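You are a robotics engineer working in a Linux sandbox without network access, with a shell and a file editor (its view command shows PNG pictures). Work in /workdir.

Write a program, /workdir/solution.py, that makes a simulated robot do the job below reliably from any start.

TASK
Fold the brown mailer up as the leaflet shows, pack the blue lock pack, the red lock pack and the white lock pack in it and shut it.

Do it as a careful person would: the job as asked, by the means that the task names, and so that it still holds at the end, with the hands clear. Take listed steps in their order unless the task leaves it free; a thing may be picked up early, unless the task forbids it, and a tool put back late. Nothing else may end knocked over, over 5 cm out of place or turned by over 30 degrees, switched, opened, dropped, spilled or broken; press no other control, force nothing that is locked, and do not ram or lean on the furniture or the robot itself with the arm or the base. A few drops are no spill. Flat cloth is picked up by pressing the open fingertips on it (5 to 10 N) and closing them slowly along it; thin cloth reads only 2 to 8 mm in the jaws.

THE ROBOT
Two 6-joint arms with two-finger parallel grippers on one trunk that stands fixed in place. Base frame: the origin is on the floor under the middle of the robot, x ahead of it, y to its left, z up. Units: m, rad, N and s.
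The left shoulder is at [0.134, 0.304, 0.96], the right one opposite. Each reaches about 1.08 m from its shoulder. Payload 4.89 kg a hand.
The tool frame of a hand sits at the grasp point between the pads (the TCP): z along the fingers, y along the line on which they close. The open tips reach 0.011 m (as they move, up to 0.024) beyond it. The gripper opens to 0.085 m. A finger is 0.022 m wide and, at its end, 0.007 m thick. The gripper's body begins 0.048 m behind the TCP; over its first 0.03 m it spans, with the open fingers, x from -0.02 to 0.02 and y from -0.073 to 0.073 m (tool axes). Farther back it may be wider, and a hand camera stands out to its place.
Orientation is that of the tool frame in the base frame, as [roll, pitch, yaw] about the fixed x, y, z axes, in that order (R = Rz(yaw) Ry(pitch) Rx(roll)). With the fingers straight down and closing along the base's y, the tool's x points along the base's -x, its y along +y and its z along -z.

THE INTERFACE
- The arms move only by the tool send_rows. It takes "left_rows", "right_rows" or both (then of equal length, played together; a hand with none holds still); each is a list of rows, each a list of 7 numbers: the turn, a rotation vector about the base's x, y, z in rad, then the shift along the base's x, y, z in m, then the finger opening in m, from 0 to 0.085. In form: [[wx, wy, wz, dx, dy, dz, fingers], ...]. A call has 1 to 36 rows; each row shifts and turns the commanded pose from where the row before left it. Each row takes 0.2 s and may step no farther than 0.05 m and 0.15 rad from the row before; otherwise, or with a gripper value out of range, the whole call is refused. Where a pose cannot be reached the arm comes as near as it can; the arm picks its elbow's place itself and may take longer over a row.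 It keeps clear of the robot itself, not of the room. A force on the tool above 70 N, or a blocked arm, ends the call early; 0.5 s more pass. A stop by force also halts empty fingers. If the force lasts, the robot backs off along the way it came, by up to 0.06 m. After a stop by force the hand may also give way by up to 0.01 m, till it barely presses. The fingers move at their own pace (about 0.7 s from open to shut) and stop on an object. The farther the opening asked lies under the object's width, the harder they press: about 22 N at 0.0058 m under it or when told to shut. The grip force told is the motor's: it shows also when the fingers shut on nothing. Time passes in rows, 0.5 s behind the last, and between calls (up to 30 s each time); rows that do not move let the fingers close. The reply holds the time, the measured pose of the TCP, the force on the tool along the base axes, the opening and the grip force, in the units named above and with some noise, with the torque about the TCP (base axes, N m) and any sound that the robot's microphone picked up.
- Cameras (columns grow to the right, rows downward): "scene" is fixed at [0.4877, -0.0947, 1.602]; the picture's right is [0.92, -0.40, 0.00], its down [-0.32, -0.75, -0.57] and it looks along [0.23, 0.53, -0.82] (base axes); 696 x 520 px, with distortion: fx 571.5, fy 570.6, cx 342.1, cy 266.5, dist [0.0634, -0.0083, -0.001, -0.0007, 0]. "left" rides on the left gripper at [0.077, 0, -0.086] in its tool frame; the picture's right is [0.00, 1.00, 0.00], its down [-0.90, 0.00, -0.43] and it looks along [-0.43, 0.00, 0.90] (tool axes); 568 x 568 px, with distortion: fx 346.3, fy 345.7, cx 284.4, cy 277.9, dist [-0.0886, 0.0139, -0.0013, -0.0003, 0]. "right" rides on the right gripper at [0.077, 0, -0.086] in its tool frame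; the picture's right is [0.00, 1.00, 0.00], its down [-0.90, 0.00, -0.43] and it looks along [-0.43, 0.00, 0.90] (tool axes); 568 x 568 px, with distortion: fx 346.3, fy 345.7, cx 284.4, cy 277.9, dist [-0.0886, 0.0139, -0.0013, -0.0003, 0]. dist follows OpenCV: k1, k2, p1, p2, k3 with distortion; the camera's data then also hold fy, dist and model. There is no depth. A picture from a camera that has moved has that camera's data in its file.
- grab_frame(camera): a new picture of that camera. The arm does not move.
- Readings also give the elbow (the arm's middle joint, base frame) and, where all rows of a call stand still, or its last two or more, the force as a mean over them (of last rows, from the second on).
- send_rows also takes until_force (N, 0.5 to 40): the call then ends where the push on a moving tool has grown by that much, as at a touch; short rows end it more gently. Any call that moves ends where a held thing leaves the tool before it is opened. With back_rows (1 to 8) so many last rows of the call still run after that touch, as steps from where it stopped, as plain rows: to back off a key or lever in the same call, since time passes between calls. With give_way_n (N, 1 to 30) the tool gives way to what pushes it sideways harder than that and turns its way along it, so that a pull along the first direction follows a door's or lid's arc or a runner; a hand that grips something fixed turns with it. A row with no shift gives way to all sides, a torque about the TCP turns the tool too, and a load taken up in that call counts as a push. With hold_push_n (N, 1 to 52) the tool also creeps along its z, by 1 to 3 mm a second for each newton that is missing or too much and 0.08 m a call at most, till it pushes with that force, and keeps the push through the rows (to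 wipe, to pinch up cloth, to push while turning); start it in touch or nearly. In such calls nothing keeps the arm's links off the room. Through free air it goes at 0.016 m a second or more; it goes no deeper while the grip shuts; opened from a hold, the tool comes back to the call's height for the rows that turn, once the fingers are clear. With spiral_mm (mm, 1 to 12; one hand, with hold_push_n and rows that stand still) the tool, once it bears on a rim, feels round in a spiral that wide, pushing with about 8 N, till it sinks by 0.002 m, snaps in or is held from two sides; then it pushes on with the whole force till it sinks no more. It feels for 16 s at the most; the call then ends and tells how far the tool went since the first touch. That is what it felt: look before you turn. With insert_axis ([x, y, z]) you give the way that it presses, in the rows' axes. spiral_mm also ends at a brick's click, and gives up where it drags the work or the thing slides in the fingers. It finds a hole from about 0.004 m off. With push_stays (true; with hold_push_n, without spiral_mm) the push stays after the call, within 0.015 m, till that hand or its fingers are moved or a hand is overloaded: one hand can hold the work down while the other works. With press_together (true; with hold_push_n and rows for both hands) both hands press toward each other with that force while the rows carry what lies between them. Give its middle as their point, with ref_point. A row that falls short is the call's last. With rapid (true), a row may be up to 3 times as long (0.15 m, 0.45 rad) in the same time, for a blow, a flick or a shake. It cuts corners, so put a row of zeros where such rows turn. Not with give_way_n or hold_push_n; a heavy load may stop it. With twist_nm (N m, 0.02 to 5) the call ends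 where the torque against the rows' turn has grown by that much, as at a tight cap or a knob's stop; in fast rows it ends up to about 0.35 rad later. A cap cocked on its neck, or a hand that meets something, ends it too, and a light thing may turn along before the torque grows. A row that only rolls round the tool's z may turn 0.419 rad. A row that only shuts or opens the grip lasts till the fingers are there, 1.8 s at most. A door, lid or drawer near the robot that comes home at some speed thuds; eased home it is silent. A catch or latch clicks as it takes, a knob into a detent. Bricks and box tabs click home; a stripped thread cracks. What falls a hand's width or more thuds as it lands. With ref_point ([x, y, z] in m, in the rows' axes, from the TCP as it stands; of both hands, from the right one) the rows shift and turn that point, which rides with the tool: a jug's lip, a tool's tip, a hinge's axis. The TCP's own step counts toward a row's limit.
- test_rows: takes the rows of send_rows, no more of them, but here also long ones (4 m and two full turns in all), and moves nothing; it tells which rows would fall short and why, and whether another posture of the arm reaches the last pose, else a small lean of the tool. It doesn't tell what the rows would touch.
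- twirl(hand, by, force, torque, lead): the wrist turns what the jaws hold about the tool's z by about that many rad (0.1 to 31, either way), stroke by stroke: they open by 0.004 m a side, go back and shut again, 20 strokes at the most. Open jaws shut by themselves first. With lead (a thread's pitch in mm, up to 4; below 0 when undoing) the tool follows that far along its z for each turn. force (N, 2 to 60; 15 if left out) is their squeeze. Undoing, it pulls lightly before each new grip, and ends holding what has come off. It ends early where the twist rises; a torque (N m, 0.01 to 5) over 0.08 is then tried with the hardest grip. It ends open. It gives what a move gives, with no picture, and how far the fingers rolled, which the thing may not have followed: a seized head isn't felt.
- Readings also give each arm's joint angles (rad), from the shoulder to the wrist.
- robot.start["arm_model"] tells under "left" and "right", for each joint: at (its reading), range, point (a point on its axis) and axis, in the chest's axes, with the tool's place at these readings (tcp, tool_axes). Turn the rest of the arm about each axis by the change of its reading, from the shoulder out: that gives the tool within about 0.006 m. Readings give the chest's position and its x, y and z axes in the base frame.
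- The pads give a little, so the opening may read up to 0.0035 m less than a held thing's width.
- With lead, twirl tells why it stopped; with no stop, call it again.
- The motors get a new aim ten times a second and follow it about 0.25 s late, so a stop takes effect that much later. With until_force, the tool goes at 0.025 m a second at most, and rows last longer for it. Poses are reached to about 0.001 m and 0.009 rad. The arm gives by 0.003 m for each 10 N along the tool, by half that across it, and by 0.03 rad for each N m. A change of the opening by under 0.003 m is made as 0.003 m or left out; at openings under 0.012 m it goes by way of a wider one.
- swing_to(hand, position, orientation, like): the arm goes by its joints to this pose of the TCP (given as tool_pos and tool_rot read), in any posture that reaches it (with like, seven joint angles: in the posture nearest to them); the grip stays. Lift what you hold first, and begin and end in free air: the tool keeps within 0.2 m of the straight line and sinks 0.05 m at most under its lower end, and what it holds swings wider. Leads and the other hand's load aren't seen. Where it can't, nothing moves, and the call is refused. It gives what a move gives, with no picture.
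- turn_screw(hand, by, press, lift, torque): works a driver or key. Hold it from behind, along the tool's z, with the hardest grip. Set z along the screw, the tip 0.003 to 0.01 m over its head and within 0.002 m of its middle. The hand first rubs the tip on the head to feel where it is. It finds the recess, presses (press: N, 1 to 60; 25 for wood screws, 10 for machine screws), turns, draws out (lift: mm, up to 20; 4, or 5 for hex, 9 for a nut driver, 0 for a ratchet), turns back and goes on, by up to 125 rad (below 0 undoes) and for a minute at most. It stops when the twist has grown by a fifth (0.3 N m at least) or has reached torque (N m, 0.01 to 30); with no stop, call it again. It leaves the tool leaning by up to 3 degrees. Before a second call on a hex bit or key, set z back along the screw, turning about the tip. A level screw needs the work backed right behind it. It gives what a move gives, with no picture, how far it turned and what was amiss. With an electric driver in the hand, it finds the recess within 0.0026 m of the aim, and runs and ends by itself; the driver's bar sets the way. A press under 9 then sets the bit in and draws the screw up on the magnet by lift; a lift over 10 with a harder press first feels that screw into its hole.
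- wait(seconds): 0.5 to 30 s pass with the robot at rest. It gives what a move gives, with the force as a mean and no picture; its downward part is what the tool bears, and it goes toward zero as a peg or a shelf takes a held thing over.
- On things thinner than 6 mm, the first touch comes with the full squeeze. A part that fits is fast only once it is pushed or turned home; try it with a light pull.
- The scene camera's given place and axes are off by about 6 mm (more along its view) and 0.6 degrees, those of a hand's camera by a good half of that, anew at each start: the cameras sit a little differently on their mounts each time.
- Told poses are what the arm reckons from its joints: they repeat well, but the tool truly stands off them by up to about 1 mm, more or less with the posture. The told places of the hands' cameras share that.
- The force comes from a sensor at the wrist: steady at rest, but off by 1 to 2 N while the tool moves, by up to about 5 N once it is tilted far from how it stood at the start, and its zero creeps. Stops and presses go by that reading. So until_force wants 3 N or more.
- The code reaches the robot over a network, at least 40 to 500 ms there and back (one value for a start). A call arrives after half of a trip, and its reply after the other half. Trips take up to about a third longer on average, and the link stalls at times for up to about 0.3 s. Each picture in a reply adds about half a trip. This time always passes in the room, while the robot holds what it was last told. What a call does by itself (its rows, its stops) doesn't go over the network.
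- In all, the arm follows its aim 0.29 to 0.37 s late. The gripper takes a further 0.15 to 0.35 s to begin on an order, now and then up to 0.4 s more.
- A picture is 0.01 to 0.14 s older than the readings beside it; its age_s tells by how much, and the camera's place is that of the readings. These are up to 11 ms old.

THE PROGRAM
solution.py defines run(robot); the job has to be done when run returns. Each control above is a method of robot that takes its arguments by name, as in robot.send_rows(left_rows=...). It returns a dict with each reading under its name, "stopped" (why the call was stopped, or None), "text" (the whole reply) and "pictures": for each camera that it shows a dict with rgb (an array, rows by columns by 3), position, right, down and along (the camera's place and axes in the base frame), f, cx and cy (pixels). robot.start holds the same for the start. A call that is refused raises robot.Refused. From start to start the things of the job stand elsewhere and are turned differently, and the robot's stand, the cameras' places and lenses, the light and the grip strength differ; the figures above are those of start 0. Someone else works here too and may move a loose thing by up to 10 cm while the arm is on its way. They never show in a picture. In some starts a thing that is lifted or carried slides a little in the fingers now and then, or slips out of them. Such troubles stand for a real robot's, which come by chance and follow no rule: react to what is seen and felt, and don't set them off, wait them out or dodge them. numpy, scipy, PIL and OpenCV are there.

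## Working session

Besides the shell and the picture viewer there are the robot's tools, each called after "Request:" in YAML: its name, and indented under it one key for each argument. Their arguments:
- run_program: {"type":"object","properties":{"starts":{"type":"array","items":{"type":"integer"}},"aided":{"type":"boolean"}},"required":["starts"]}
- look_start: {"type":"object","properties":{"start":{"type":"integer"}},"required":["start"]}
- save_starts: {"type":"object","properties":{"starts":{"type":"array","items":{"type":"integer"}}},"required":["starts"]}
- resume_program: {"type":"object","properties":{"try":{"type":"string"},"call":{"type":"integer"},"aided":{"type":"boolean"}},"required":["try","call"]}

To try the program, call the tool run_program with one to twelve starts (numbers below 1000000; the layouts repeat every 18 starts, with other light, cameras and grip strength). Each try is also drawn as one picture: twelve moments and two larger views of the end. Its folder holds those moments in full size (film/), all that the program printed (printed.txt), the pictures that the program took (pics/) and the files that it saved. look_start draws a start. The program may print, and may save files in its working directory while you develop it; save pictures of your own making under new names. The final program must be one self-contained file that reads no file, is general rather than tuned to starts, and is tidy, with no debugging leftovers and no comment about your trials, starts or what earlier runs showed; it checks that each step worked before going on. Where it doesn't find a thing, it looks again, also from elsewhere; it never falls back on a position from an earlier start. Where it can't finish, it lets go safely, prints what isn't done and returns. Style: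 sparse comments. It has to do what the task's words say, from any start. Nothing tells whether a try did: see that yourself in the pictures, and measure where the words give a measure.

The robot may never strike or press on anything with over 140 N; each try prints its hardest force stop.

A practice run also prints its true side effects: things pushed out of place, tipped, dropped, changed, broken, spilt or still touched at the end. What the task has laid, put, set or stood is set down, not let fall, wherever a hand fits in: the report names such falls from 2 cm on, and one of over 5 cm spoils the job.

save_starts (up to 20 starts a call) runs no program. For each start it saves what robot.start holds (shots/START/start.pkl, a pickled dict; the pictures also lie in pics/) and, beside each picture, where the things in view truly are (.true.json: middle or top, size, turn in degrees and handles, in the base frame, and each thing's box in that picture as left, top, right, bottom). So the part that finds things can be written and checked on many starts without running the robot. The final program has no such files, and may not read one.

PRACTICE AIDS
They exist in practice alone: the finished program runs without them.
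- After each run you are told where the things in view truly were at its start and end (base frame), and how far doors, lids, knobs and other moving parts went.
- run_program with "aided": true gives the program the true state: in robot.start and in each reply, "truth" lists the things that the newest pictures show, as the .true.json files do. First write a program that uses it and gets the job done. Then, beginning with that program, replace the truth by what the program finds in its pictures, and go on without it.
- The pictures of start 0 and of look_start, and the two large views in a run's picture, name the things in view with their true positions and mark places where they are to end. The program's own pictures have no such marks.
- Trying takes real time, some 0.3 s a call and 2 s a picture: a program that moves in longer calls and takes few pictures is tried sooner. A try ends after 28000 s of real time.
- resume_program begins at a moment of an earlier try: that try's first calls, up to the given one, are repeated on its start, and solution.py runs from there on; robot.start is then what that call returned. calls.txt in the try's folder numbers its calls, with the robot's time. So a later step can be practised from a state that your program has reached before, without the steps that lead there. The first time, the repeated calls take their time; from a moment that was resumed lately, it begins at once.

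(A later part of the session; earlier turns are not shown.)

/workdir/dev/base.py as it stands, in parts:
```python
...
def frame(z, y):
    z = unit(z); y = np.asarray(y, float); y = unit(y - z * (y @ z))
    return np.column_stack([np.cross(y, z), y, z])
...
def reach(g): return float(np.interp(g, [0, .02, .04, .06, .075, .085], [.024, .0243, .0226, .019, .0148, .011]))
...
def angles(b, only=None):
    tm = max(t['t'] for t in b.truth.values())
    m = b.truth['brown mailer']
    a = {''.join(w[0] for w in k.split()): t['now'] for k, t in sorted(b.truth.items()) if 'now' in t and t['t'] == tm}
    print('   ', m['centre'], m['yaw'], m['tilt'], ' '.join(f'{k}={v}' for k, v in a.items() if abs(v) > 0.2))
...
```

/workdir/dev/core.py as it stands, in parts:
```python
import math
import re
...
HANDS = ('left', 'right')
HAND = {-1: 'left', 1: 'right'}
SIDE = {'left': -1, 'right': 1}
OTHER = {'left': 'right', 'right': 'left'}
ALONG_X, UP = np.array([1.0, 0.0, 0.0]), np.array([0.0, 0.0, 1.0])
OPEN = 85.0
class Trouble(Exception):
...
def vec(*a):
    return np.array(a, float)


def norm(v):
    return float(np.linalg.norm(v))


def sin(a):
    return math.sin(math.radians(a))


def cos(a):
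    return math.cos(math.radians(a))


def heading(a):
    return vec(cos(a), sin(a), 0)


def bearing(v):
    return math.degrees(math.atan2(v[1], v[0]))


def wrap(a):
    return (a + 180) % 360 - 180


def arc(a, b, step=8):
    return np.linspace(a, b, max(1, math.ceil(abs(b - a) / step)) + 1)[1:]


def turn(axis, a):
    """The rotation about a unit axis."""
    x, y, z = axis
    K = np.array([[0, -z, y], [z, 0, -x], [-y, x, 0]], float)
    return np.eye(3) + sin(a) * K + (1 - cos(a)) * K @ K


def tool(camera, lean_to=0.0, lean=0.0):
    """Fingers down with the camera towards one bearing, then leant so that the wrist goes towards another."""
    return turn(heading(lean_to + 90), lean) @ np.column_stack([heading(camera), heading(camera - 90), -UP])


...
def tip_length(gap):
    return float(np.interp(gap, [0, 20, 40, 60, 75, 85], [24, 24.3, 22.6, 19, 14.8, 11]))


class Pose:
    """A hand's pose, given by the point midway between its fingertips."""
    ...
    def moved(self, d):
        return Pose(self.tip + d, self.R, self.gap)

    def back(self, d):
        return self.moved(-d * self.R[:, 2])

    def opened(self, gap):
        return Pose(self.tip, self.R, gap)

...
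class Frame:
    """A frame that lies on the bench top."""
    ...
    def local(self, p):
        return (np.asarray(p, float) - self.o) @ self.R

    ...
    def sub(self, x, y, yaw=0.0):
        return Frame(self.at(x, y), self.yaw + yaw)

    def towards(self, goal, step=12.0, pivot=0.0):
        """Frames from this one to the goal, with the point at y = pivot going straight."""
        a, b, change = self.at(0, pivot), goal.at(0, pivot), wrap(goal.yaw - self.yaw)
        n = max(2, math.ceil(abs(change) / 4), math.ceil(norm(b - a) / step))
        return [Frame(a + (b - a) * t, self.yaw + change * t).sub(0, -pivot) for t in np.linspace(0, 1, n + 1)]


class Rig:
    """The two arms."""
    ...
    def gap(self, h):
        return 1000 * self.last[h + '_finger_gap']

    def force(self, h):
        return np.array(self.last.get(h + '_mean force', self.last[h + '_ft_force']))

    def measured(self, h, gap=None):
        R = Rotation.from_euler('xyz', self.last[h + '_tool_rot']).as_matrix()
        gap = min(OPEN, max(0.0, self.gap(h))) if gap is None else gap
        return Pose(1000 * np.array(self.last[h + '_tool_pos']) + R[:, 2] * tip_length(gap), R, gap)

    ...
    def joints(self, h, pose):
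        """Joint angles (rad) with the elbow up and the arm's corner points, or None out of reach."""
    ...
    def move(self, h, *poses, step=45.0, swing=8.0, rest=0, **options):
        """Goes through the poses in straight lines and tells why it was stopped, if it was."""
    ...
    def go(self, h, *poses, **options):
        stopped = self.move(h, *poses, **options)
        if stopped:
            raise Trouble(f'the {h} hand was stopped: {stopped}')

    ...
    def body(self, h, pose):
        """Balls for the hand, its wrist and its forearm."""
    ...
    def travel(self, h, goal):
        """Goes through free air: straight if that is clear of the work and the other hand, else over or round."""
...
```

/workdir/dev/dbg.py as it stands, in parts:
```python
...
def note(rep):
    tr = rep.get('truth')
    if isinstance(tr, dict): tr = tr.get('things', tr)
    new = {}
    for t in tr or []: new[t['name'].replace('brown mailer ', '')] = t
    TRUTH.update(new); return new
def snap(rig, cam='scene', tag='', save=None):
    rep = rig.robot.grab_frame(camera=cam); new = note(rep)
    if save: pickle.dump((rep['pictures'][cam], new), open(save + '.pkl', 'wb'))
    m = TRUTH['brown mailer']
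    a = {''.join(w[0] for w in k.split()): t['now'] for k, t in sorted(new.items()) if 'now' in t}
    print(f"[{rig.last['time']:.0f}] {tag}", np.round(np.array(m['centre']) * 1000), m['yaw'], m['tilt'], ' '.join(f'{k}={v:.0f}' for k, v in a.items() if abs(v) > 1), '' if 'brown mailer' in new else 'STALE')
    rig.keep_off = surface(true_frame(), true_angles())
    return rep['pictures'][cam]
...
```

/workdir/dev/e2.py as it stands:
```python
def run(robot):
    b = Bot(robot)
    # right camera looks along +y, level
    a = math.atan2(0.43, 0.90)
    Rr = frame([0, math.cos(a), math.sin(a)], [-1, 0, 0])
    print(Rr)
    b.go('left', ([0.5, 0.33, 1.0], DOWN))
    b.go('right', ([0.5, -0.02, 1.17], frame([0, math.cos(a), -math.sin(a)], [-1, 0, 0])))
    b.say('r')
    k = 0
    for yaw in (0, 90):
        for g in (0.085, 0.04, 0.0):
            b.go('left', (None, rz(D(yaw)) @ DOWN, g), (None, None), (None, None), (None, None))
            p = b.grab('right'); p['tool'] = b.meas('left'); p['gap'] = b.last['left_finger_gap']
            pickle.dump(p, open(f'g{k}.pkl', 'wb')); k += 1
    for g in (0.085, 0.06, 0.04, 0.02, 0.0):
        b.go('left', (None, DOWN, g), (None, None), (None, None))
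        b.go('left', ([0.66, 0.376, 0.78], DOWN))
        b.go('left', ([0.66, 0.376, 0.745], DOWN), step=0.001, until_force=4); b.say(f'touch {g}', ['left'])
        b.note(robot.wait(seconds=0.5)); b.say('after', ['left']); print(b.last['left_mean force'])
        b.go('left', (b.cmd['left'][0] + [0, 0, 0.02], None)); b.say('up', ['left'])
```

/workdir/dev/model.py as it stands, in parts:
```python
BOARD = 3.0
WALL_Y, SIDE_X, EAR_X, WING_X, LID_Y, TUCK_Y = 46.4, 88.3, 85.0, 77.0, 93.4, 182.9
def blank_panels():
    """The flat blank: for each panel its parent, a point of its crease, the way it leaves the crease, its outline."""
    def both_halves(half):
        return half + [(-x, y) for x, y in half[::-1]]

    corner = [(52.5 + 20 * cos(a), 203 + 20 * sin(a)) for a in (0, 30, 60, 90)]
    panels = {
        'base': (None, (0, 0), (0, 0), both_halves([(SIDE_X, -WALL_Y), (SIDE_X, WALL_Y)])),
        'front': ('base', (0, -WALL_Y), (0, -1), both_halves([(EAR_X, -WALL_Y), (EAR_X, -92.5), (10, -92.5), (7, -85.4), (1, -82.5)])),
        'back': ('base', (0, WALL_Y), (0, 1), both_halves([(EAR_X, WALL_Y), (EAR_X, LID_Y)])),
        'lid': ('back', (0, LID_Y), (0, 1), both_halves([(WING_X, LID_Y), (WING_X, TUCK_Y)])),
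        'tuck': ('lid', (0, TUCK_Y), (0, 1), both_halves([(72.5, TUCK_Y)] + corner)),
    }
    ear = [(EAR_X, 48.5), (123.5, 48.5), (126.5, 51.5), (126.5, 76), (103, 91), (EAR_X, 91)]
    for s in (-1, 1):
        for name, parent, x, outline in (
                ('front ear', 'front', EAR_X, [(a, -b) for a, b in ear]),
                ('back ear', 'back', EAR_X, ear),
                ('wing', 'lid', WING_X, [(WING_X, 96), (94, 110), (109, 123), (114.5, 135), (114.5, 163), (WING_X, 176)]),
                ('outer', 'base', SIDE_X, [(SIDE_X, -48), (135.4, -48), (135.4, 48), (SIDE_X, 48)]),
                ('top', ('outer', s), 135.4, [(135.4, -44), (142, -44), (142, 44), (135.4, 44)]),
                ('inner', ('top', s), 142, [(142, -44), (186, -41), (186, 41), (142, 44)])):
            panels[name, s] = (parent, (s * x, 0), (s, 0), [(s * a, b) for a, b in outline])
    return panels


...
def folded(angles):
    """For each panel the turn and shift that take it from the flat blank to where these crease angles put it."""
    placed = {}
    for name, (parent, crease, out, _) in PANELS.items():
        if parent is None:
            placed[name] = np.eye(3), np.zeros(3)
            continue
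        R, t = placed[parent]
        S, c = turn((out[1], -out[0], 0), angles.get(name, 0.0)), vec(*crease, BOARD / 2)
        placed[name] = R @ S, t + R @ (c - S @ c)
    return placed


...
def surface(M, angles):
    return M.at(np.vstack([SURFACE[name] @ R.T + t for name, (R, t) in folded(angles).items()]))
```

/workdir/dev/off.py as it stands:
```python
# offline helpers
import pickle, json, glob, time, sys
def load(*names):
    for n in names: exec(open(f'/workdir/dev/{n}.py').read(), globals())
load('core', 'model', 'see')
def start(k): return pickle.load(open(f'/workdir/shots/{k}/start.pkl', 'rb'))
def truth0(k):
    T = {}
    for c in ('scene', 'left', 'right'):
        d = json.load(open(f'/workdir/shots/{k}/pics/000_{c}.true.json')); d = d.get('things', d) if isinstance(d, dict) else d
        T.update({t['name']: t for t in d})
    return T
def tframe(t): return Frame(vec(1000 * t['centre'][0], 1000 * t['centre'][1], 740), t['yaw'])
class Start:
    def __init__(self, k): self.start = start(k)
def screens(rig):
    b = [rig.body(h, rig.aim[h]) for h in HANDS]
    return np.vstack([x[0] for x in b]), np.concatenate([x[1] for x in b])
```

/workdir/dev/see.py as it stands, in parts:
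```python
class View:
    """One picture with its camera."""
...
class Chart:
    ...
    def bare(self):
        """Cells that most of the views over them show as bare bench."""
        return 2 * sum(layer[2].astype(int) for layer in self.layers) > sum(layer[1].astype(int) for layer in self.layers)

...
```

```bash
cd /workdir; python3 - <<'E'
s=open('dev/model.py').read()
s=s.replace("turn((out[1], -out[0], 0), angles.get(name, 0.0))","turn((out[1], -out[0], 0), angles.get(name, 0.0))")
open('dev/model.py','w').write(s)
E
cat > dev/poses.py <<'E'


def outward(s):
    return 90 - 90 * s


def behind(M, R, crease, out, angle, radius, clear=0.0, up=UP):
    """The shut fingertips against the outer face of a flap that stands at this angle."""
    along, normal = out * cos(angle) + up * sin(angle), out * sin(angle) - up * cos(angle)
    stand = BOARD / 2 + clear + 7 * abs(normal @ R[:, 1]) + 11 * abs(normal @ R[:, 0])
    return M.pose(crease + radius * along + stand * normal, R, 0)


def wall_pose(M, s, w, angle, radius, x):
    """Behind the back (w = 1) or front (w = -1) wall of a blank whose side s overhangs the bench."""
    return behind(M, tool(outward(s), 90 * w, 45), vec(s * x, w * WALL_Y, 1.5), vec(0, w, 0), angle, radius)


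def ear_pose(M, s, w, wall, angle, clear=0.0, radius=32):
    z = np.interp(angle, [0, 70], [11, 16])
    crease = vec(s * EAR_X, w * (WALL_Y + (z + 4) * cos(wall) / sin(wall)), z)
    return behind(M, tool(-90, outward(s), 48), crease, s * ALONG_X, angle, radius, clear, vec(0, -w, 0))


def side_pose(M, s, angle, y):
    crease = vec(s * SIDE_X, np.interp(angle, [45, 80], [y, 0]), 1.5)
    return behind(M, tool(-90, outward(s), 45), crease, s * ALONG_X, angle, np.interp(angle, [20, 60], [82, 76]))


def side_fork(M, s, lean, gap, x, z):
    """The open hand astride a side wall, given by the inner edge of its outer fingertip."""
    return M.pose(vec(s * (x - gap / 2 * cos(lean)), 0, z + gap / 2 * sin(lean)), tool(-90, outward(s), lean), gap)


def lid_axes(wall, lid):
    """The lid's crease, the way the lid leaves it, and the way its inner face looks."""
    a = wall + lid
    return vec(0, WALL_Y + 47 * cos(wall), 1.5 + 47 * sin(wall)), vec(0, cos(a), sin(a)), vec(0, -sin(a), cos(a))


def wing_pose(M, s, wall, lid, angle, clear=0.0, radius=31, give=10):
    """Behind a wing, allowing for the lid giving way to the push."""
    R = turn(ALONG_X, wall + lid - 90) @ tool(-90, outward(s), 68)
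    crease, along, inner = lid_axes(wall, lid + give * cos(angle))
    return behind(M, R, crease + s * WING_X * ALONG_X + 46 * along, s * ALONG_X, angle, radius, clear, inner)


def tuck_grip(M, s, wall, lid, angle, gap):
    """Holding the tuck flap from the side."""
    crease, along, inner = lid_axes(wall, lid)
    tip = crease + (TUCK_Y - LID_Y) * along + 28 * (along * cos(angle) + inner * sin(angle)) + s * 42 * ALONG_X
    return M.pose(tip, tool(90 + s * (wall + lid + angle), outward(s), 90), gap)


def lid_fork(M, s, lid, tuck, gap=None, slant=None):
    """The open hand astride the tuck flap's crease: the rear fingertip on the lid, the front one on the flap."""
    crease, along, inner = lid_axes(90, lid)
    rear = vec(-27.5, -1.5)
    span = 21 * vec(cos(tuck), sin(tuck)) + 1.5 * vec(sin(tuck), -cos(tuck)) - rear
    gap, slant = gap or norm(span), bearing(span) if slant is None else slant
    u, n = rear + gap / 2 * vec(cos(slant), sin(slant))
    tip = crease + s * 25 * ALONG_X + (TUCK_Y - LID_Y + u) * along + n * inner
    return M.pose(tip, turn(ALONG_X, lid + slant - 90) @ tool(outward(s)), gap)


def rim_hold(M, s):
    return M.pose(vec(s * 93, 0, 47), tool(outward(s), outward(s), 12), 50)


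def base_hold(M, s, x, lean):
    return M.pose(vec(s * x, 12, BOARD), tool(-90, -90, lean), 36)


def pack_grip(P, lean, gap, crosswise=False):
    """Astride a pack that lies along y, with the camera and the lean towards -y or, crosswise, towards -x."""
    P = P.sub(0, 0, -90 * crosswise)
    return P.pose(vec(0, 6 * sin(lean), 9), tool(-90, -90, lean), gap)
E
cat > dev/job.py <<'E'


class Job:
    def __init__(self, robot):
        self.rig, self.robot = Rig(robot), robot
        self.rig.bench = BENCH_GUESS
        self.mounts = {c: np.zeros(6) for c in HANDS + ('scene',)}
        self.M, self.B, self.angles, self.packs, self.holder = None, None, {}, {}, None
        self.done = []

    # Looking

    def snap(self, camera, picture=None):
        rig = self.rig
        balls = [rig.body(h, rig.measured(h)) for h in HANDS]
        screens = np.vstack([b[0] for b in balls]), np.concatenate([b[1] for b in balls])
        return View(picture or self.robot.grab_frame(camera=camera)['pictures'][camera], camera, self.mounts[camera], screens)

    def gaze(self, h, target, distance, azimuth, tilt, roll=0):
        """A pose from which the hand's camera sees the target; it gives way towards the arm till it is in reach."""
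        home = self.rig.home(h, target)
        for t in np.linspace(0, 1, 9):
            a = azimuth + wrap(home - azimuth) * t
            for lean in np.arange(tilt, max(tilt, 25 + 45 * t) + 1, 6):
                ray = -heading(a) * sin(lean) - UP * cos(lean)
                R = turn(ray, roll) @ tool(a, a, lean - 11)
                pose = Pose(target - distance * ray - R @ vec(77, 0, -97), R, OPEN)
                if self.rig.ease(h, pose) > 0.1:
                    return pose
        raise Trouble(f'the {h} hand cannot look there')

    def view_from(self, h, *where):
        self.rig.travel(h, self.gaze(h, *where))
        self.rig.move(h, rest=2)
        return self.snap(h)

    def park(self, h):
        self.rig.travel(h, self.parking[h])

    def look(self):
        """Finds the mailer and the angles of its creases anew, with both hands."""
        flat = self.angles.get('front', 0) < 45
        target = self.M.at(0, 45, 25)
        order = sorted(HANDS, key=lambda h: norm(self.rig.aim[h].tip - target))
        for h in order:
            self.rig.travel(h, self.gaze(h, target, 390 if flat else 330, self.B.yaw - 90 + 52 * SIDE[h], 40))
        self.rig.move(order[1], rest=2)
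        self.follow([self.snap(h) for h in HANDS])

    def expect(self, angles, M=None):
        self.angles.update(angles)
        self.M = M or self.M
        packs = [P.at(0, y, 22) for P in self.packs.values() for y in (-20, 0, 20)]
        self.rig.keep_off = np.vstack([surface(self.M, self.angles)] + packs)

    def survey(self):
        """Finds the blank, the bench's edge and the packs, and learns how the hand cameras sit."""
        rig = self.rig
        self.M = self.first_sight()
        views = []
        for h in HANDS:
            rig.travel(h, Pose(rig.base[h] + vec(400, 0, 130), tool(180), OPEN))
        for h in HANDS:
            target, away = self.M.at(0, 50), rig.aim[h]
            home = rig.home(h, target)
            for distance, side, tilt, roll in ((400, -55, 28, -25), (340, 0, 38, 80), (400, 55, 28, 25), (430, 0, 8, 0)):
                views.append(self.view_from(h, target, distance, home + side, tilt, roll))
            rig.travel(h, away)
        self.calibrate(views)
        edge = bench_edge(views, self.M.o, vec(0, 0, rig.bench))
        if edge is None:
            raise Trouble("the bench's edge was not found")
        for h in HANDS:
            target, away = edge.at(SIDE[h] * 270, 170), rig.aim[h]
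            views.append(self.view_from(h, target, 430, rig.home(h, target), 8))
            rig.travel(h, away)
        edge = bench_edge([v for v in views if edge.local(v.eye)[1] > -10] or views, self.M.o, vec(0, 0, rig.bench)) or edge
        self.find_packs(views)
        self.chart = Chart(views, edge, 560, 4.0)
        self.choose_place(edge)
        self.expect({})

    def choose_place(self, edge):
        """Picks the place along the edge, and which hand does what, by the arms' reach."""
        rig, best = self.rig, None
        for x in np.arange(-60, 61, 20):
            B = edge.sub(x, 0)
            F, G = B.sub(0, 11), B.sub(0, 62)
            eases = [rig.ease(HAND[s], p) for s in (-1, 1) for p in (
                side_pose(F, s, -20, -36), ear_pose(F, s, 1, 90, -40), side_fork(F, s, 0, 40, 90, 33), base_hold(F, s, 22, 12),
                wing_pose(G, s, 88, -24, 0).back(70), wing_pose(G, s, 88, -24, 160))]
            roles = []
            for task in (self.wall_poses, self.tuck_poses, self.shut_poses):
                ease, s = max((min(rig.ease(h, *poses) for h, poses in task(B, s)), s) for s in (-1, 1))
                eases.append(ease)
                roles.append(s)
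            score = min(min(eases), 0.2) - abs(x) / 2000
            if best is None or score > best[0]:
                best = score, B, roles
        _, self.B, (self.lid_side, self.tuck_side, self.shut_side) = best
        self.S, self.F, self.G = self.B.sub(-20 * self.lid_side, 35, -90 * self.lid_side), self.B.sub(0, 11), self.B.sub(0, 62)
        self.parking = {h: max((self.B.pose(vec(SIDE[h] * x, y, 240), tool(-90 + 40 * SIDE[h], -90 + 40 * SIDE[h], lean), OPEN)
                                for x, y, lean in ((300, -110, 25), (330, -30, 10), (250, -200, 20), (330, 30, 0))),
                               key=lambda p: min(0.3, rig.ease(h, p))) for h in HANDS}

    @staticmethod
    def wall_poses(B, s):
        S = B.sub(-20 * s, 35, -90 * s)
        return ((HAND[s], [wall_pose(S, s, 1, -10, 160, 59).back(70), wall_pose(S, s, 1, 158, 35, -10)]),
                (HAND[-s], [wall_pose(S, s, -1, -30, 42, 59).back(70), wall_pose(S, s, -1, 158, 35, 59)]))

    @staticmethod
    def tuck_poses(B, s):
        return ((HAND[s], [tuck_grip(B.sub(0, 62), s, 88, -24, a, 7).back(d) for a, d in ((0, 100), (0, 0), (60, 0), (115, 0), (60, 100))]),)

    @staticmethod
    def shut_poses(B, s):
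        G = B.sub(0, 62)
        return ((HAND[s], [lid_fork(G, s, -34, 0, 72, 88).back(75), lid_fork(G, s, 45, 58), lid_fork(G, s, 72, 108)]), (HAND[-s], [rim_hold(G, -s)]))

    # Touching

    def press(self, h, pose, force):
        """Comes straight down on the card at pose and pushes with about that force."""
        rig = self.rig
        pose = pose.moved(11 * abs(pose.R[2, 0]) * UP)
        rig.travel(h, pose.moved((75 if pose.tip[2] < rig.bench + 25 else 40) * UP))
        rig.go(h, pose.moved(6 * UP), step=10, until_force=6)
        rig.move(h, rest=4)
        zero, depth = rig.force(h)[2], force / 2.8
        for _ in range(4):
            rig.go(h, pose.moved(-depth * UP), step=5, rest=3)
            felt = rig.force(h)[2] - zero
            if abs(felt - force) < 0.15 * force:
                break
            depth += np.clip((force - felt) / max(1.5, felt / depth), -5, 6)
        if felt < 0.5 * force:
            raise Trouble(f'the {h} hand found nothing to press on')

    def lift(self, h, height=90):
        self.rig.move(h, self.rig.aim[h].moved(20 * UP), step=10)
        self.rig.move(h, self.rig.aim[h].moved((height - 20) * UP))

    def scoop(self, h, pose):
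        """Takes the shut fingertips down past the end of a flap that overhangs the bench."""
        under = pose
        self.rig.travel(h, under.back(75))
        self.rig.go(h, under, step=10, until_force=8)

    def edge_at(self, point, way):
        """How far the bench's edge lies from a point of the mailer, going one way in the mailer's frame."""
        return -self.B.local(self.M.at(point))[1] / (self.M.R @ way @ self.B.R[:, 1])

    # Moving the mailer

    def bring(self, goal, slack, reach):
        """Moves the mailer till points this far from its middle lie within the slack across the bench's edge."""
        for _ in range(7):
            off = goal.local(self.M.o) @ goal.R.T @ self.B.R
            if abs(off[0]) < 25 and abs(off[1]) + reach * abs(sin(wrap(self.M.yaw - goal.yaw) / 2) * 2) < slack:
                return
            (self.carry if self.angles.get('front', 0) > 60 else self.drag)(goal)
            self.look()
        raise Trouble('the mailer could not be brought into place')

    def drag(self, goal):
        """Slides the flat blank with the open fingertips on one of its side walls."""
        rig, frames = self.rig, self.M.towards(goal, pivot=40)
        plans = []
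        for h in HANDS:
            for s in (-1, 1):
                for camera in (0, 180):
                    way = []
                    for F in frames:
                        pose = F.pose(vec(s * 112, 0, BOARD), tool(camera), 72)
                        if self.B.local(F.at(s * 112, 0))[1] < 58 or rig.ease(h, *way[-1:], pose, pose.moved(75 * UP)) < 0.1:
                            break
                        way.append(pose)
                    plans.append((len(way), rig.ease(h, *way), h, way))
        n, _, h, way = max(plans, key=lambda p: p[:2])
        if n < 3:
            raise Trouble('the blank cannot be reached')
        self.park(OTHER[h])
        self.press(h, way[0], 12)
        depth = rig.aim[h].tip - way[0].tip
        rig.go(h, *[p.moved(depth) for p in way[1:]], step=12.1, rest=3)
        self.expect({}, frames[n - 1])
        self.lift(h)

    def carry(self, goal):
        """Carries the tray by its front wall."""
        rig, wall, frames = self.rig, self.angles['front'], self.M.towards(goal)
        tip = vec(0, -WALL_Y - 17 * cos(wall), 1.5 + 17 * sin(wall))
        plans = [(h, [F.pose(tip, tool(camera, -90, 90 - wall), 0) for F in frames]) for h in HANDS for camera in (0, 180)]
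        h, way = max(plans, key=lambda p: rig.ease(p[0], p[1][0].back(60), *p[1], p[1][-1].back(90)))
        self.park(OTHER[h])
        rig.travel(h, way[0].opened(30).back(60))
        rig.go(h, way[0].opened(30), step=10, until_force=6)
        rig.go(h, way[0], rest=4)
        if 1 < rig.gap(h) < 7:
            rig.carrying = h
            stopped = rig.move(h, *[p.moved(7 * UP) for p in way], way[-1], step=15, rest=2)
            rig.carrying = None
            at = min(range(len(way)), key=lambda i: norm(way[i].tip - rig.aim[h].tip))
            self.expect({}, frames[at] if stopped else goal)
        rig.move(h, rig.aim[h].opened(30), rest=4)
        rig.go(h, rig.aim[h].back(90))

    # Folding

    def fold_wall(self, w, top):
        rig, s = self.rig, self.lid_side
        self.bring(self.S, 8, 200)
        M, h, name, end = self.M, HAND[s * w], 'back' if w > 0 else 'front', 176.6 if w > 0 else 46
        x = min(66, self.edge_at(vec(0, w * (WALL_Y + end), 0), s * ALONG_X) + 26)
        bite = 16 if w > 0 else 12
        self.park(OTHER[h])
        self.scoop(h, M.pose(vec(s * x, w * (WALL_Y + end - bite), -13.5 - bite), tool(outward(s), 90 * w, 45), 0))
        if w > 0:
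            self.press(OTHER[h], M.pose(vec(-s * 22, -24, BOARD), tool(-90, -90, 35), 70), 28)
            keys = np.array([(0, 160, x), (30, 152, x), (70, 148, 50), (98, 135, 10), (101, 35, -10), (top, 35, -10)])
        else:
            self.press(OTHER[h], M.pose(vec(-s * 18, 11, BOARD), tool(-90, 90, 9), 60), 36)
            keys = np.array([(5, 35, x), (55, 35, x), (105, 35, 59), (top, 35, 59)])
        way = [wall_pose(M, s, w, *(a + (b - a) * t)) for a, b in zip(keys, keys[1:]) for t in np.arange(7) / 6]
        rig.go(h, *way, step=15, rest=3)
        for _ in range(4):
            short = way[-1].tip - rig.measured(h, 0).tip
            if norm(short) < 1 or norm(rig.aim[h].tip - way[-1].tip) > 15:
                break
            rig.go(h, rig.aim[h].moved(short * min(1.2, 6 / norm(short))), step=3, rest=3)
        rig.wait(7)
        rig.go(h, *[wall_pose(M, s, w, a, np.interp(a, [80, top], [28, 35]), keys[-1][2]) for a in arc(top, 75, 15)], step=10)
        self.expect({name: 91, (name + ' ear', -1): -35, (name + ' ear', 1): -35, **({'lid': -24} if w > 0 else {})})
        rig.go(h, rig.aim[h].moved(M.R @ vec(0, 120, 0)) if w > 0 else rig.aim[h].back(70))
        self.lift(OTHER[h])

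    def fold_ears(self, s, top):
        rig, h = self.rig, HAND[s]
        self.bring(self.F, 8, 150)
        self.park(h)
        self.press(OTHER[h], base_hold(self.M, -s, 22, 12), 26)
        for w, name in ((1, 'back'), (-1, 'front')):
            ear = name + ' ear', s
            if self.angles[ear] > EAR_IN:
                continue
            wall = self.angles[name]
            ready = ear_pose(self.M, s, w, wall, 0, 8 + 42 * sin(max(0, -self.angles[ear])), 27)
            rig.travel(h, ready.back(60))
            rig.go(h, ready, step=15)
            rig.go(h, *[ear_pose(self.M, s, w, wall, a) for a in arc(-1, top, 12)], step=10, rest=3)
            rig.wait(4)
            rig.go(h, *[ear_pose(self.M, s, w, wall, a) for a in arc(top, 85, 20)], ear_pose(self.M, s, w, wall, 80, 6), step=12)
            self.expect({ear: 93, name: min(wall, 85)})
            rig.go(h, rig.aim[h].back(70))
        self.lift(OTHER[h])

    def roll_side(self, s):
        rig, h = self.rig, HAND[s]
        self.bring(self.F, 7, 170)
        M = self.M
        y = max(-42, -self.edge_at(vec(s * 190, 0, 0), vec(0, -1, 0)) - 25)
        self.park(OTHER[h])
        self.scoop(h, M.pose(vec(s * 171, y, -28.5), tool(-90, outward(s), 45), 0))
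        self.press(OTHER[h], base_hold(M, -s, 22, 12), 26)
        rig.go(h, *[side_pose(M, s, a, y) for a in arc(-5, 88)], step=12, rest=2)
        rig.go(h, side_fork(M, s, 45, 40, 126, 44), step=7, rest=3)
        rig.go(h, side_fork(M, s, 45, 40, 105, 42), side_fork(M, s, 45, 40, 91, 33), step=6, rest=2)
        self.expect({('outer', s): 90, ('top', s): 50, ('inner', s): 10})
        self.lift(OTHER[h])
        self.park(OTHER[h])
        rig.go(h, *[side_fork(M, s, a, 40, 90.5, 33) for a in arc(45, 0, 5)], rest=2)
        rig.go(h, side_fork(M, s, 0, 34, 90.5, 14), step=5, rest=3)
        for gap, x in ((24, 90), (14, 90), (7, 88.5)):
            rig.go(h, side_fork(M, s, 0, gap, x, 14), step=2, rest=4)
        self.expect({('top', s): 80, ('inner', s): 100, ('front ear', s): 89, ('back ear', s): 89})
        rig.go(h, side_fork(M, s, 0, 36, 103, 14), rest=4)
        rig.go(h, rig.aim[h].back(70))

    def click_side(self, s):
        """Presses a rolled side wall down till its tab clicks into the base."""
        h, before = HAND[s], self.rig.clicks
        self.park(OTHER[h])
        self.press(h, self.M.pose(vec(s * 84, 3, 49), tool(-90), 0), 24)
        self.lift(h)
        self.expect({('top', s): 84, ('inner', s): 95})
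        return self.rig.clicks > before

    def fold_wing(self, s, top):
        rig, h = self.rig, HAND[s]
        self.bring(self.G, 10, 90)
        lid = self.M, s, self.angles['back'], self.angles['lid']
        ready = wing_pose(*lid, min(0, self.angles.get(('wing', s), 0)), 8, 27, 0)
        rig.travel(h, ready.back(70))
        self.press(OTHER[h], base_hold(self.M, -s, 14, 27), 24)
        rig.go(h, ready, step=20)
        rig.go(h, *[wing_pose(*lid, a) for a in arc(-1, top, 10)], step=10, rest=3)
        rig.wait(5)
        rig.go(h, *[wing_pose(*lid, a, give=0) for a in arc(top, 85, 20)], wing_pose(*lid, 80, 6, give=0), step=12)
        self.expect({('wing', s): 96})
        rig.go(h, rig.aim[h].back(70))
        self.lift(OTHER[h])

    def fold_tuck(self, top):
        rig, s = self.rig, self.tuck_side
        self.bring(self.G, 10, 90)
        h, lid, start = HAND[s], (self.M, s, self.angles['back'], self.angles['lid']), self.angles.get('tuck', 0)
        ready = tuck_grip(*lid, start, 40)
        rig.travel(h, ready.back(100))
        self.press(OTHER[h], base_hold(self.M, -s, 14, 27), 24)
        rig.go(h, ready, step=20)
        rig.go(h, ready.opened(7), rest=4)
        rig.go(h, *[tuck_grip(*lid, a, 7) for a in arc(start, top)], rest=2)
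        rig.wait(5)
        rig.go(h, *[tuck_grip(*lid, a, 7) for a in arc(top, 65)])
        rig.go(h, rig.aim[h].opened(25), rest=3)
        self.expect({'tuck': 58})
        rig.go(h, rig.aim[h].back(100))
        self.lift(OTHER[h])

    def shut(self):
        rig, s = self.rig, self.shut_side
        self.bring(self.G, 10, 90)
        M, h, start, tuck = self.M, HAND[s], self.angles['back'] + self.angles['lid'] - 100, self.angles['tuck']
        self.park(h)
        self.press(OTHER[h], rim_hold(M, -s), 24)
        ready = lid_fork(M, s, start, 0, 72, 88)
        rig.travel(h, ready.back(75))
        rig.go(h, ready, step=20)
        rig.go(h, *[lid_fork(M, s, a, 0, 72, np.interp(a, [start, 45], [88, 26])) for a in arc(start, 45)], rest=2)
        rig.go(h, *[lid_fork(M, s, 45, 0, gap, 26) for gap in arc(72, 46, 4.5)], rest=2)
        rig.go(h, *[lid_fork(M, s, 45, a) for a in np.repeat([58, 75, 88, 98, 109], 2)], rest=3)
        rig.go(h, *[lid_fork(M, s, a, 109) for a in arc(45, 72, 3)], rest=2)
        gap = rig.aim[h].gap
        rig.go(h, *[lid_fork(M, s, np.interp(a, [0, 46], [84, 72]), 109, gap, a) for a in arc(46, 0, 6)], rest=2)
        rig.go(h, M.pose(vec(s * 10, -20, 55), tool(outward(s)), gap), step=4, rest=3)
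        zero = rig.force(h)[2]
        for z in (50, 47, 44, 42):
            rig.go(h, M.pose(vec(s * 10, -20, z), tool(outward(s)), gap), step=3, rest=3)
            if rig.force(h)[2] - zero > 7:
                break
        rig.wait(4)
        self.expect({'lid': 91, 'tuck': 89, 'back': 91})
        self.lift(h)
        self.park(h)
        self.lift(OTHER[h])

    # Packs

    def grips(self, P, places):
        """Ways to take the pack at P and to set it down at one of the places, the easiest first."""
        rig, found = self.rig, []
        for crosswise, lean, h, flip, place in itertools.product((False, True), (12, 22, 32, 42), HANDS, (0, 180), places):
            gap = 82 if crosswise else 52
            take, put = pack_grip(P.sub(0, 0, flip), lean, gap, crosswise), pack_grip(place, lean, gap, crosswise)
            ease = min(rig.ease(h, take.back(80), take, take.moved(35 * UP)), rig.ease(h, put, put.moved(75 * UP)))
            if ease > 0.03:
                found.append((min(ease, 0.4) - lean / 100 - crosswise, h, flip, lean, crosswise, place))
        return sorted(found, key=lambda g: -g[0])

    def free_spots(self, colour, avoid):
        """Places on the bare bench, clear of the points to avoid, nearest to the pack first."""
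        chart = self.chart
        room = cv2.distanceTransform(chart.bare().astype(np.uint8), cv2.DIST_L2, 5) * chart.cell
        others = [P.o for c, P in self.packs.items() if c != colour]
        spots = chart.points[::3, ::3][room[::3, ::3] > 48]
        spots = spots[(cdist(spots[:, :2], avoid[:, :2]).min(1) > 68) & (cdist(spots, others).min(1) > 95) & (self.B.local(spots)[:, 1] < 310)]
        return spots[np.argsort(np.linalg.norm(spots - self.packs[colour].o, axis=1))]

    def move_aside(self, colour, avoid):
        for spot in self.free_spots(colour, avoid)[::4]:
            places = [Frame(spot, self.B.yaw + a) for a in (0, 45, -45, 90, -90)]
            places = [p for p in places if any(not g[4] for g in self.grips(p, [self.G]))]
            if self.grips(self.packs[colour], places):
                return self.move_pack(colour, places)
        raise Trouble(f'there is no room for the {colour} pack')

    def move_pack(self, colour, places, into_box=False):
        rig = self.rig
        for _ in range(4):
            P = self.packs[colour]
            found = [g for g in self.grips(P, places) if not (into_box and g[4])]
            if not found:
                return False
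            _, h, flip, lean, crosswise, place = found[0]
            gap, width = (82, 66) if crosswise else (52, 34)
            self.park(OTHER[h])
            rig.travel(h, pack_grip(P.sub(0, 0, flip), lean, gap, crosswise).back(80))
            rig.move(h, rest=2)
            self.check_pack(colour, self.snap(h))
            Q = self.packs[colour]
            if norm(Q.o - P.o) < 15 and abs(sin(Q.yaw - P.yaw)) < 0.25:
                break
        else:
            raise Trouble(f'the {colour} pack does not stay where it is')
        Q = Q.sub(0, 0, flip + 180 * (cos(Q.yaw - P.yaw) < 0))
        take, put = pack_grip(Q, lean, gap, crosswise), pack_grip(place, lean, width - 6, crosswise)
        rig.go(h, take.back(40))
        rig.go(h, take, step=10, until_force=6)
        rig.go(h, take.opened(width - 6), rest=5)
        if abs(rig.gap(h) - width) > 5:
            raise Trouble(f'the {colour} pack is not in the fingers')
        del self.packs[colour]
        self.expect({})
        rig.carrying = h
        rig.go(h, rig.aim[h].moved(30 * UP), step=15)
        if into_box:
            side = np.sign(self.M.local(Q.o)[0])
            gate = put.moved(self.M.at(side * 150, 0, BOARD) - place.o)
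            rig.travel(h, gate.moved(27 * UP))
            rig.go(h, gate.moved(56 * UP), put.moved(56 * UP - 4 * self.M.R[:, 1]), step=25)
        else:
            rig.travel(h, put.moved(30 * UP))
        touched = rig.move(h, put.moved(20 * UP), put.moved(-5 * UP), step=8, until_force=4)
        print('put', touched, np.round(rig.measured(h).tcp - put.tcp, 1), round(rig.gap(h), 1))
        rig.carrying = None
        rig.move(h, rig.aim[h].opened(width + 8), rest=4)
        self.packs[colour] = place
        rig.go(h, rig.aim[h].moved(25 * UP), rig.aim[h].moved(25 * UP).back(70), step=20)
        self.expect({})
        return True

    def swept(self):
        """Points of the bench that the mailer or a low hand will pass over."""
        frames = self.M.towards(self.S, 25, 40) + self.S.towards(self.F, 25) + self.F.towards(self.G, 25)
        flat = surface(Frame(vec(0, 0, 0), 0), {})[::3]
        hands = [self.B.at(x, y) for x in np.arange(-225, 226, 25) for y in (30, 75)]
        return np.vstack([F.at(flat) for F in frames] + hands)

    def clear_bench(self):
        avoid = self.swept()
        for colour in COLOURS:
            outline = self.packs[colour].at([(x, y, 0) for x in (-17, 17) for y in (-33, 0, 33)])
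            if cdist(outline[:, :2], avoid[:, :2]).min() < 20:
                self.move_aside(colour, avoid)

    def pack(self, colour, x):
        if not self.move_pack(colour, [Frame(self.M.at(x, 3, BOARD), self.M.yaw)], True):
            self.move_aside(colour, surface(self.M, self.angles))
            self.move_pack(colour, [Frame(self.M.at(x, 3, BOARD), self.M.yaw)], True)

    def work(self):
        self.survey()
        self.clear_bench()
        for w in (1, -1):
            self.fold_wall(w, 158); self.look()
        for s in (-1, 1):
            self.fold_ears(s, 162); self.look()
        for s in (1, -1):
            self.roll_side(s); self.look()
            print('click', self.click_side(s)); self.look()
        self.fold_wing(-self.tuck_side, 162); self.look()
        self.fold_tuck(115); self.look()
        self.fold_wing(self.tuck_side, 162); self.look()
        for colour, x in zip(sorted(COLOURS, key=lambda c: self.M.local(self.packs[c].o)[0]), (-46, 0, 46)):
            self.pack(colour, x); self.look()
        self.shut(); self.look()


BENCH_GUESS, EAR_IN, COLOURS = 740.0, 80, ('blue', 'red', 'white')
E
sed -i 's/^import math$/import itertools\nimport math/' dev/core.py
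cat > dev/dry.py <<'E'
exec(open('/workdir/dev/off.py').read()); load('poses', 'job')
class Fake:
    def __init__(self, k): self.start = start(k); self.s = dict(self.start); self.s['text'] = ''; self.t = 0; self.k = k
    def wait(self, seconds): self.t += seconds; return self.s
    def send_rows(self, left_rows=None, right_rows=None, **o):
        h, rows = ('left', left_rows) if left_rows else ('right', right_rows)
        R = Rotation.from_euler('xyz', self.s[h + '_tool_rot']); p = np.array(self.s[h + '_tool_pos'], float)
        for r in rows:
            assert norm(r[:3]) <= .15 and norm(r[3:6]) <= .05 and 0 <= r[6] <= .085, (STEP[0], r)
            R = Rotation.from_rotvec(r[:3]) * R; p = p + r[3:6]; self.t += max(.2, norm(r[3:6]) / .025 * ('until_force' in o))
            pose = Pose(1000 * p + R.as_matrix()[:, 2] * tip_length(1000 * r[6]), R.as_matrix(), 1000 * r[6]); rig = self.job.rig
            c, rr = rig.body(h, pose); c2, r2 = rig.body(OTHER[h], rig.aim[OTHER[h]])
            e, d = rig.ease(h, pose), (cdist(c, c2) - rr[:, None] - r2).min()
            L = LOG.setdefault(STEP[0], [9, 999, ''])
            if e < L[0]: j = rig.joints(h, pose); L[0], L[2] = e, h[0] + str(None if j is None else j[0].round(1).tolist())
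            L[1] = min(L[1], d)
        g = rows[-1][6]; self.t += .7
        if STEP[0].endswith('carry') and g == 0: g = .003
        self.s = {**self.s, h + '_tool_pos': p, h + '_tool_rot': R.as_euler('xyz'), h + '_finger_gap': g + (.006 if g in (.028, .06) else 0), 'stopped': None}
        return self.s
STEP, LOG = [''], {}
class Dry(Job):
    def snap(self, camera, picture=None): return None
    def first_sight(self): return tframe(self.T['brown mailer'])
    def calibrate(self, v): pass
    def follow(self, v): self.expect({})
    def find_packs(self, v): self.packs = {c: tframe(self.T[c + ' lock pack']) for c in COLOURS}
    def check_pack(self, c, v): pass
    def press(self, h, pose, force):
        self.rig.travel(h, pose.moved(75 * UP)); self.rig.go(h, pose)
def tag(name):
    f = getattr(Job, name)
    def g(self, *a):
        old = STEP[0]; STEP[0] = name + ''.join(str(x)[:2] for x in a[:1] if isinstance(x, (int, str))) if name not in ('look', 'carry', 'drag') else name
        try: return f(self, *a)
        finally: STEP[0] = old
    setattr(Dry, name, g)
for n in 'survey look drag carry fold_wall fold_ears roll_side click_side fold_wing fold_tuck shut pack move_aside'.split(): tag(n)
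_Chart = Chart
def dry(k):
    global bench_edge, Chart, print
    r = Fake(k); job = r.job = Dry(r); job.T = truth0(k); LOG.clear()
    a = -135 if k in (1, 11, 13, 14) else -90
    V = [Job.snap(job, c, r.start['pictures'][c]) for c in ('scene', 'left', 'right')]
    def bench_edge(v, near, robot):
        E = Frame(570 * heading(a + 90) + 740 * UP, a); return E.sub(E.local(near)[0], 0)
    Chart = lambda v, *x: _Chart(V, *x)
    class E0:
        eye = vec(1000, 0, 0)
    job.snap = lambda *x: E0
    import builtins; print = lambda *a, **k: None
    try: job.work()
    except Trouble as t: builtins.print('TROUBLE', t)
    print = builtins.print
    print(k, f't={r.t:.0f} x={job.B.o @ job.B.R[:, 0]:.0f} roles', job.lid_side, job.tuck_side, job.shut_side, [n for n in LOG if 'aside' in n], ' '.join(f'{n}:{v[0]:.2f}{v[2] if v[0] < .05 else ""}/{v[1]:.0f}' for n, v in LOG.items() if v[0] < .12 or v[1] < 15))
    return job
if __name__ == '__main__':
    for k in map(int, sys.argv[1:]): dry(k)
E
time python3 dev/dry.py 0 1 6 13
```

```text
0 t=648 x=-376 roles -1 -1 -1 [] survey:0.11/-20 fold_ears-1:0.08/21 roll_side1:0.35/6 roll_side-1:0.08/6 fold_tuck11:0.10/58 fold_wing-1:0.10/50 shut:0.28/-4
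1 t=682 x=-425 roles 1 1 1 ['move_asidebl', 'move_asidere'] look:-1.00lNone/80 fold_wall1:-1.00lNone/34 fold_wall-1:0.04l[0.1, 1.4, 0.2, 1.1, 1.0, -0.8]/15 fold_ears-1:-1.00lNone/21 roll_side1:0.21/6 roll_side-1:-1.00lNone/6 fold_wing-1:-1.00lNone/50 fold_tuck11:-0.13r[-0.3, 1.1, 1.7, 4.3, 0.5, 3.1]/58 shut:-1.00lNone/-4
6 t=641 x=356 roles 1 1 1 [] survey:0.18/-6 roll_side1:0.29/6 roll_side-1:0.48/6 shut:0.28/-4
13 t=661 x=-402 roles 1 1 1 ['move_asidere'] look:-1.00lNone/80 fold_wall1:-1.00lNone/34 fold_ears-1:-1.00lNone/21 roll_side1:0.16/6 roll_side-1:-1.00lNone/6 fold_wing-1:-1.00lNone/50 fold_tuck11:-0.13r[-0.3, 1.1, 1.7, 4.4, 0.5, 3.1]/58 shut:-1.00lNone/-4
real	0m4.771s
user	0m5.170s
sys	0m0.283s
```

```bash
cd /workdir; ls; ls dev; cat dev/mk.sh
```

```text
__pycache__
dev
pics
runs
shots
solution.py
start0
base.py
blank.png
chk.py
core.py
core_old.py
dbg.py
dry.py
e1.py
e2.py
e3.py
e4.py
e5.py
e6.py
e7.py
grip.png
job.py
kin.py
lay.png
leaf.png
m0.png
m1.png
m2.png
mk.sh
model.py
mont.py
off.py
ops.py
ops2.py
ortho.png
poses.py
see.py
t1.py
t2.py
t3.py
t4.py
t5.py
t6.py
t7.py
top.png
vis0.py
#!/bin/bash
cd /workdir/dev; cat "$@" > /workdir/solution.py; python3 -m py_compile /workdir/solution.py
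```

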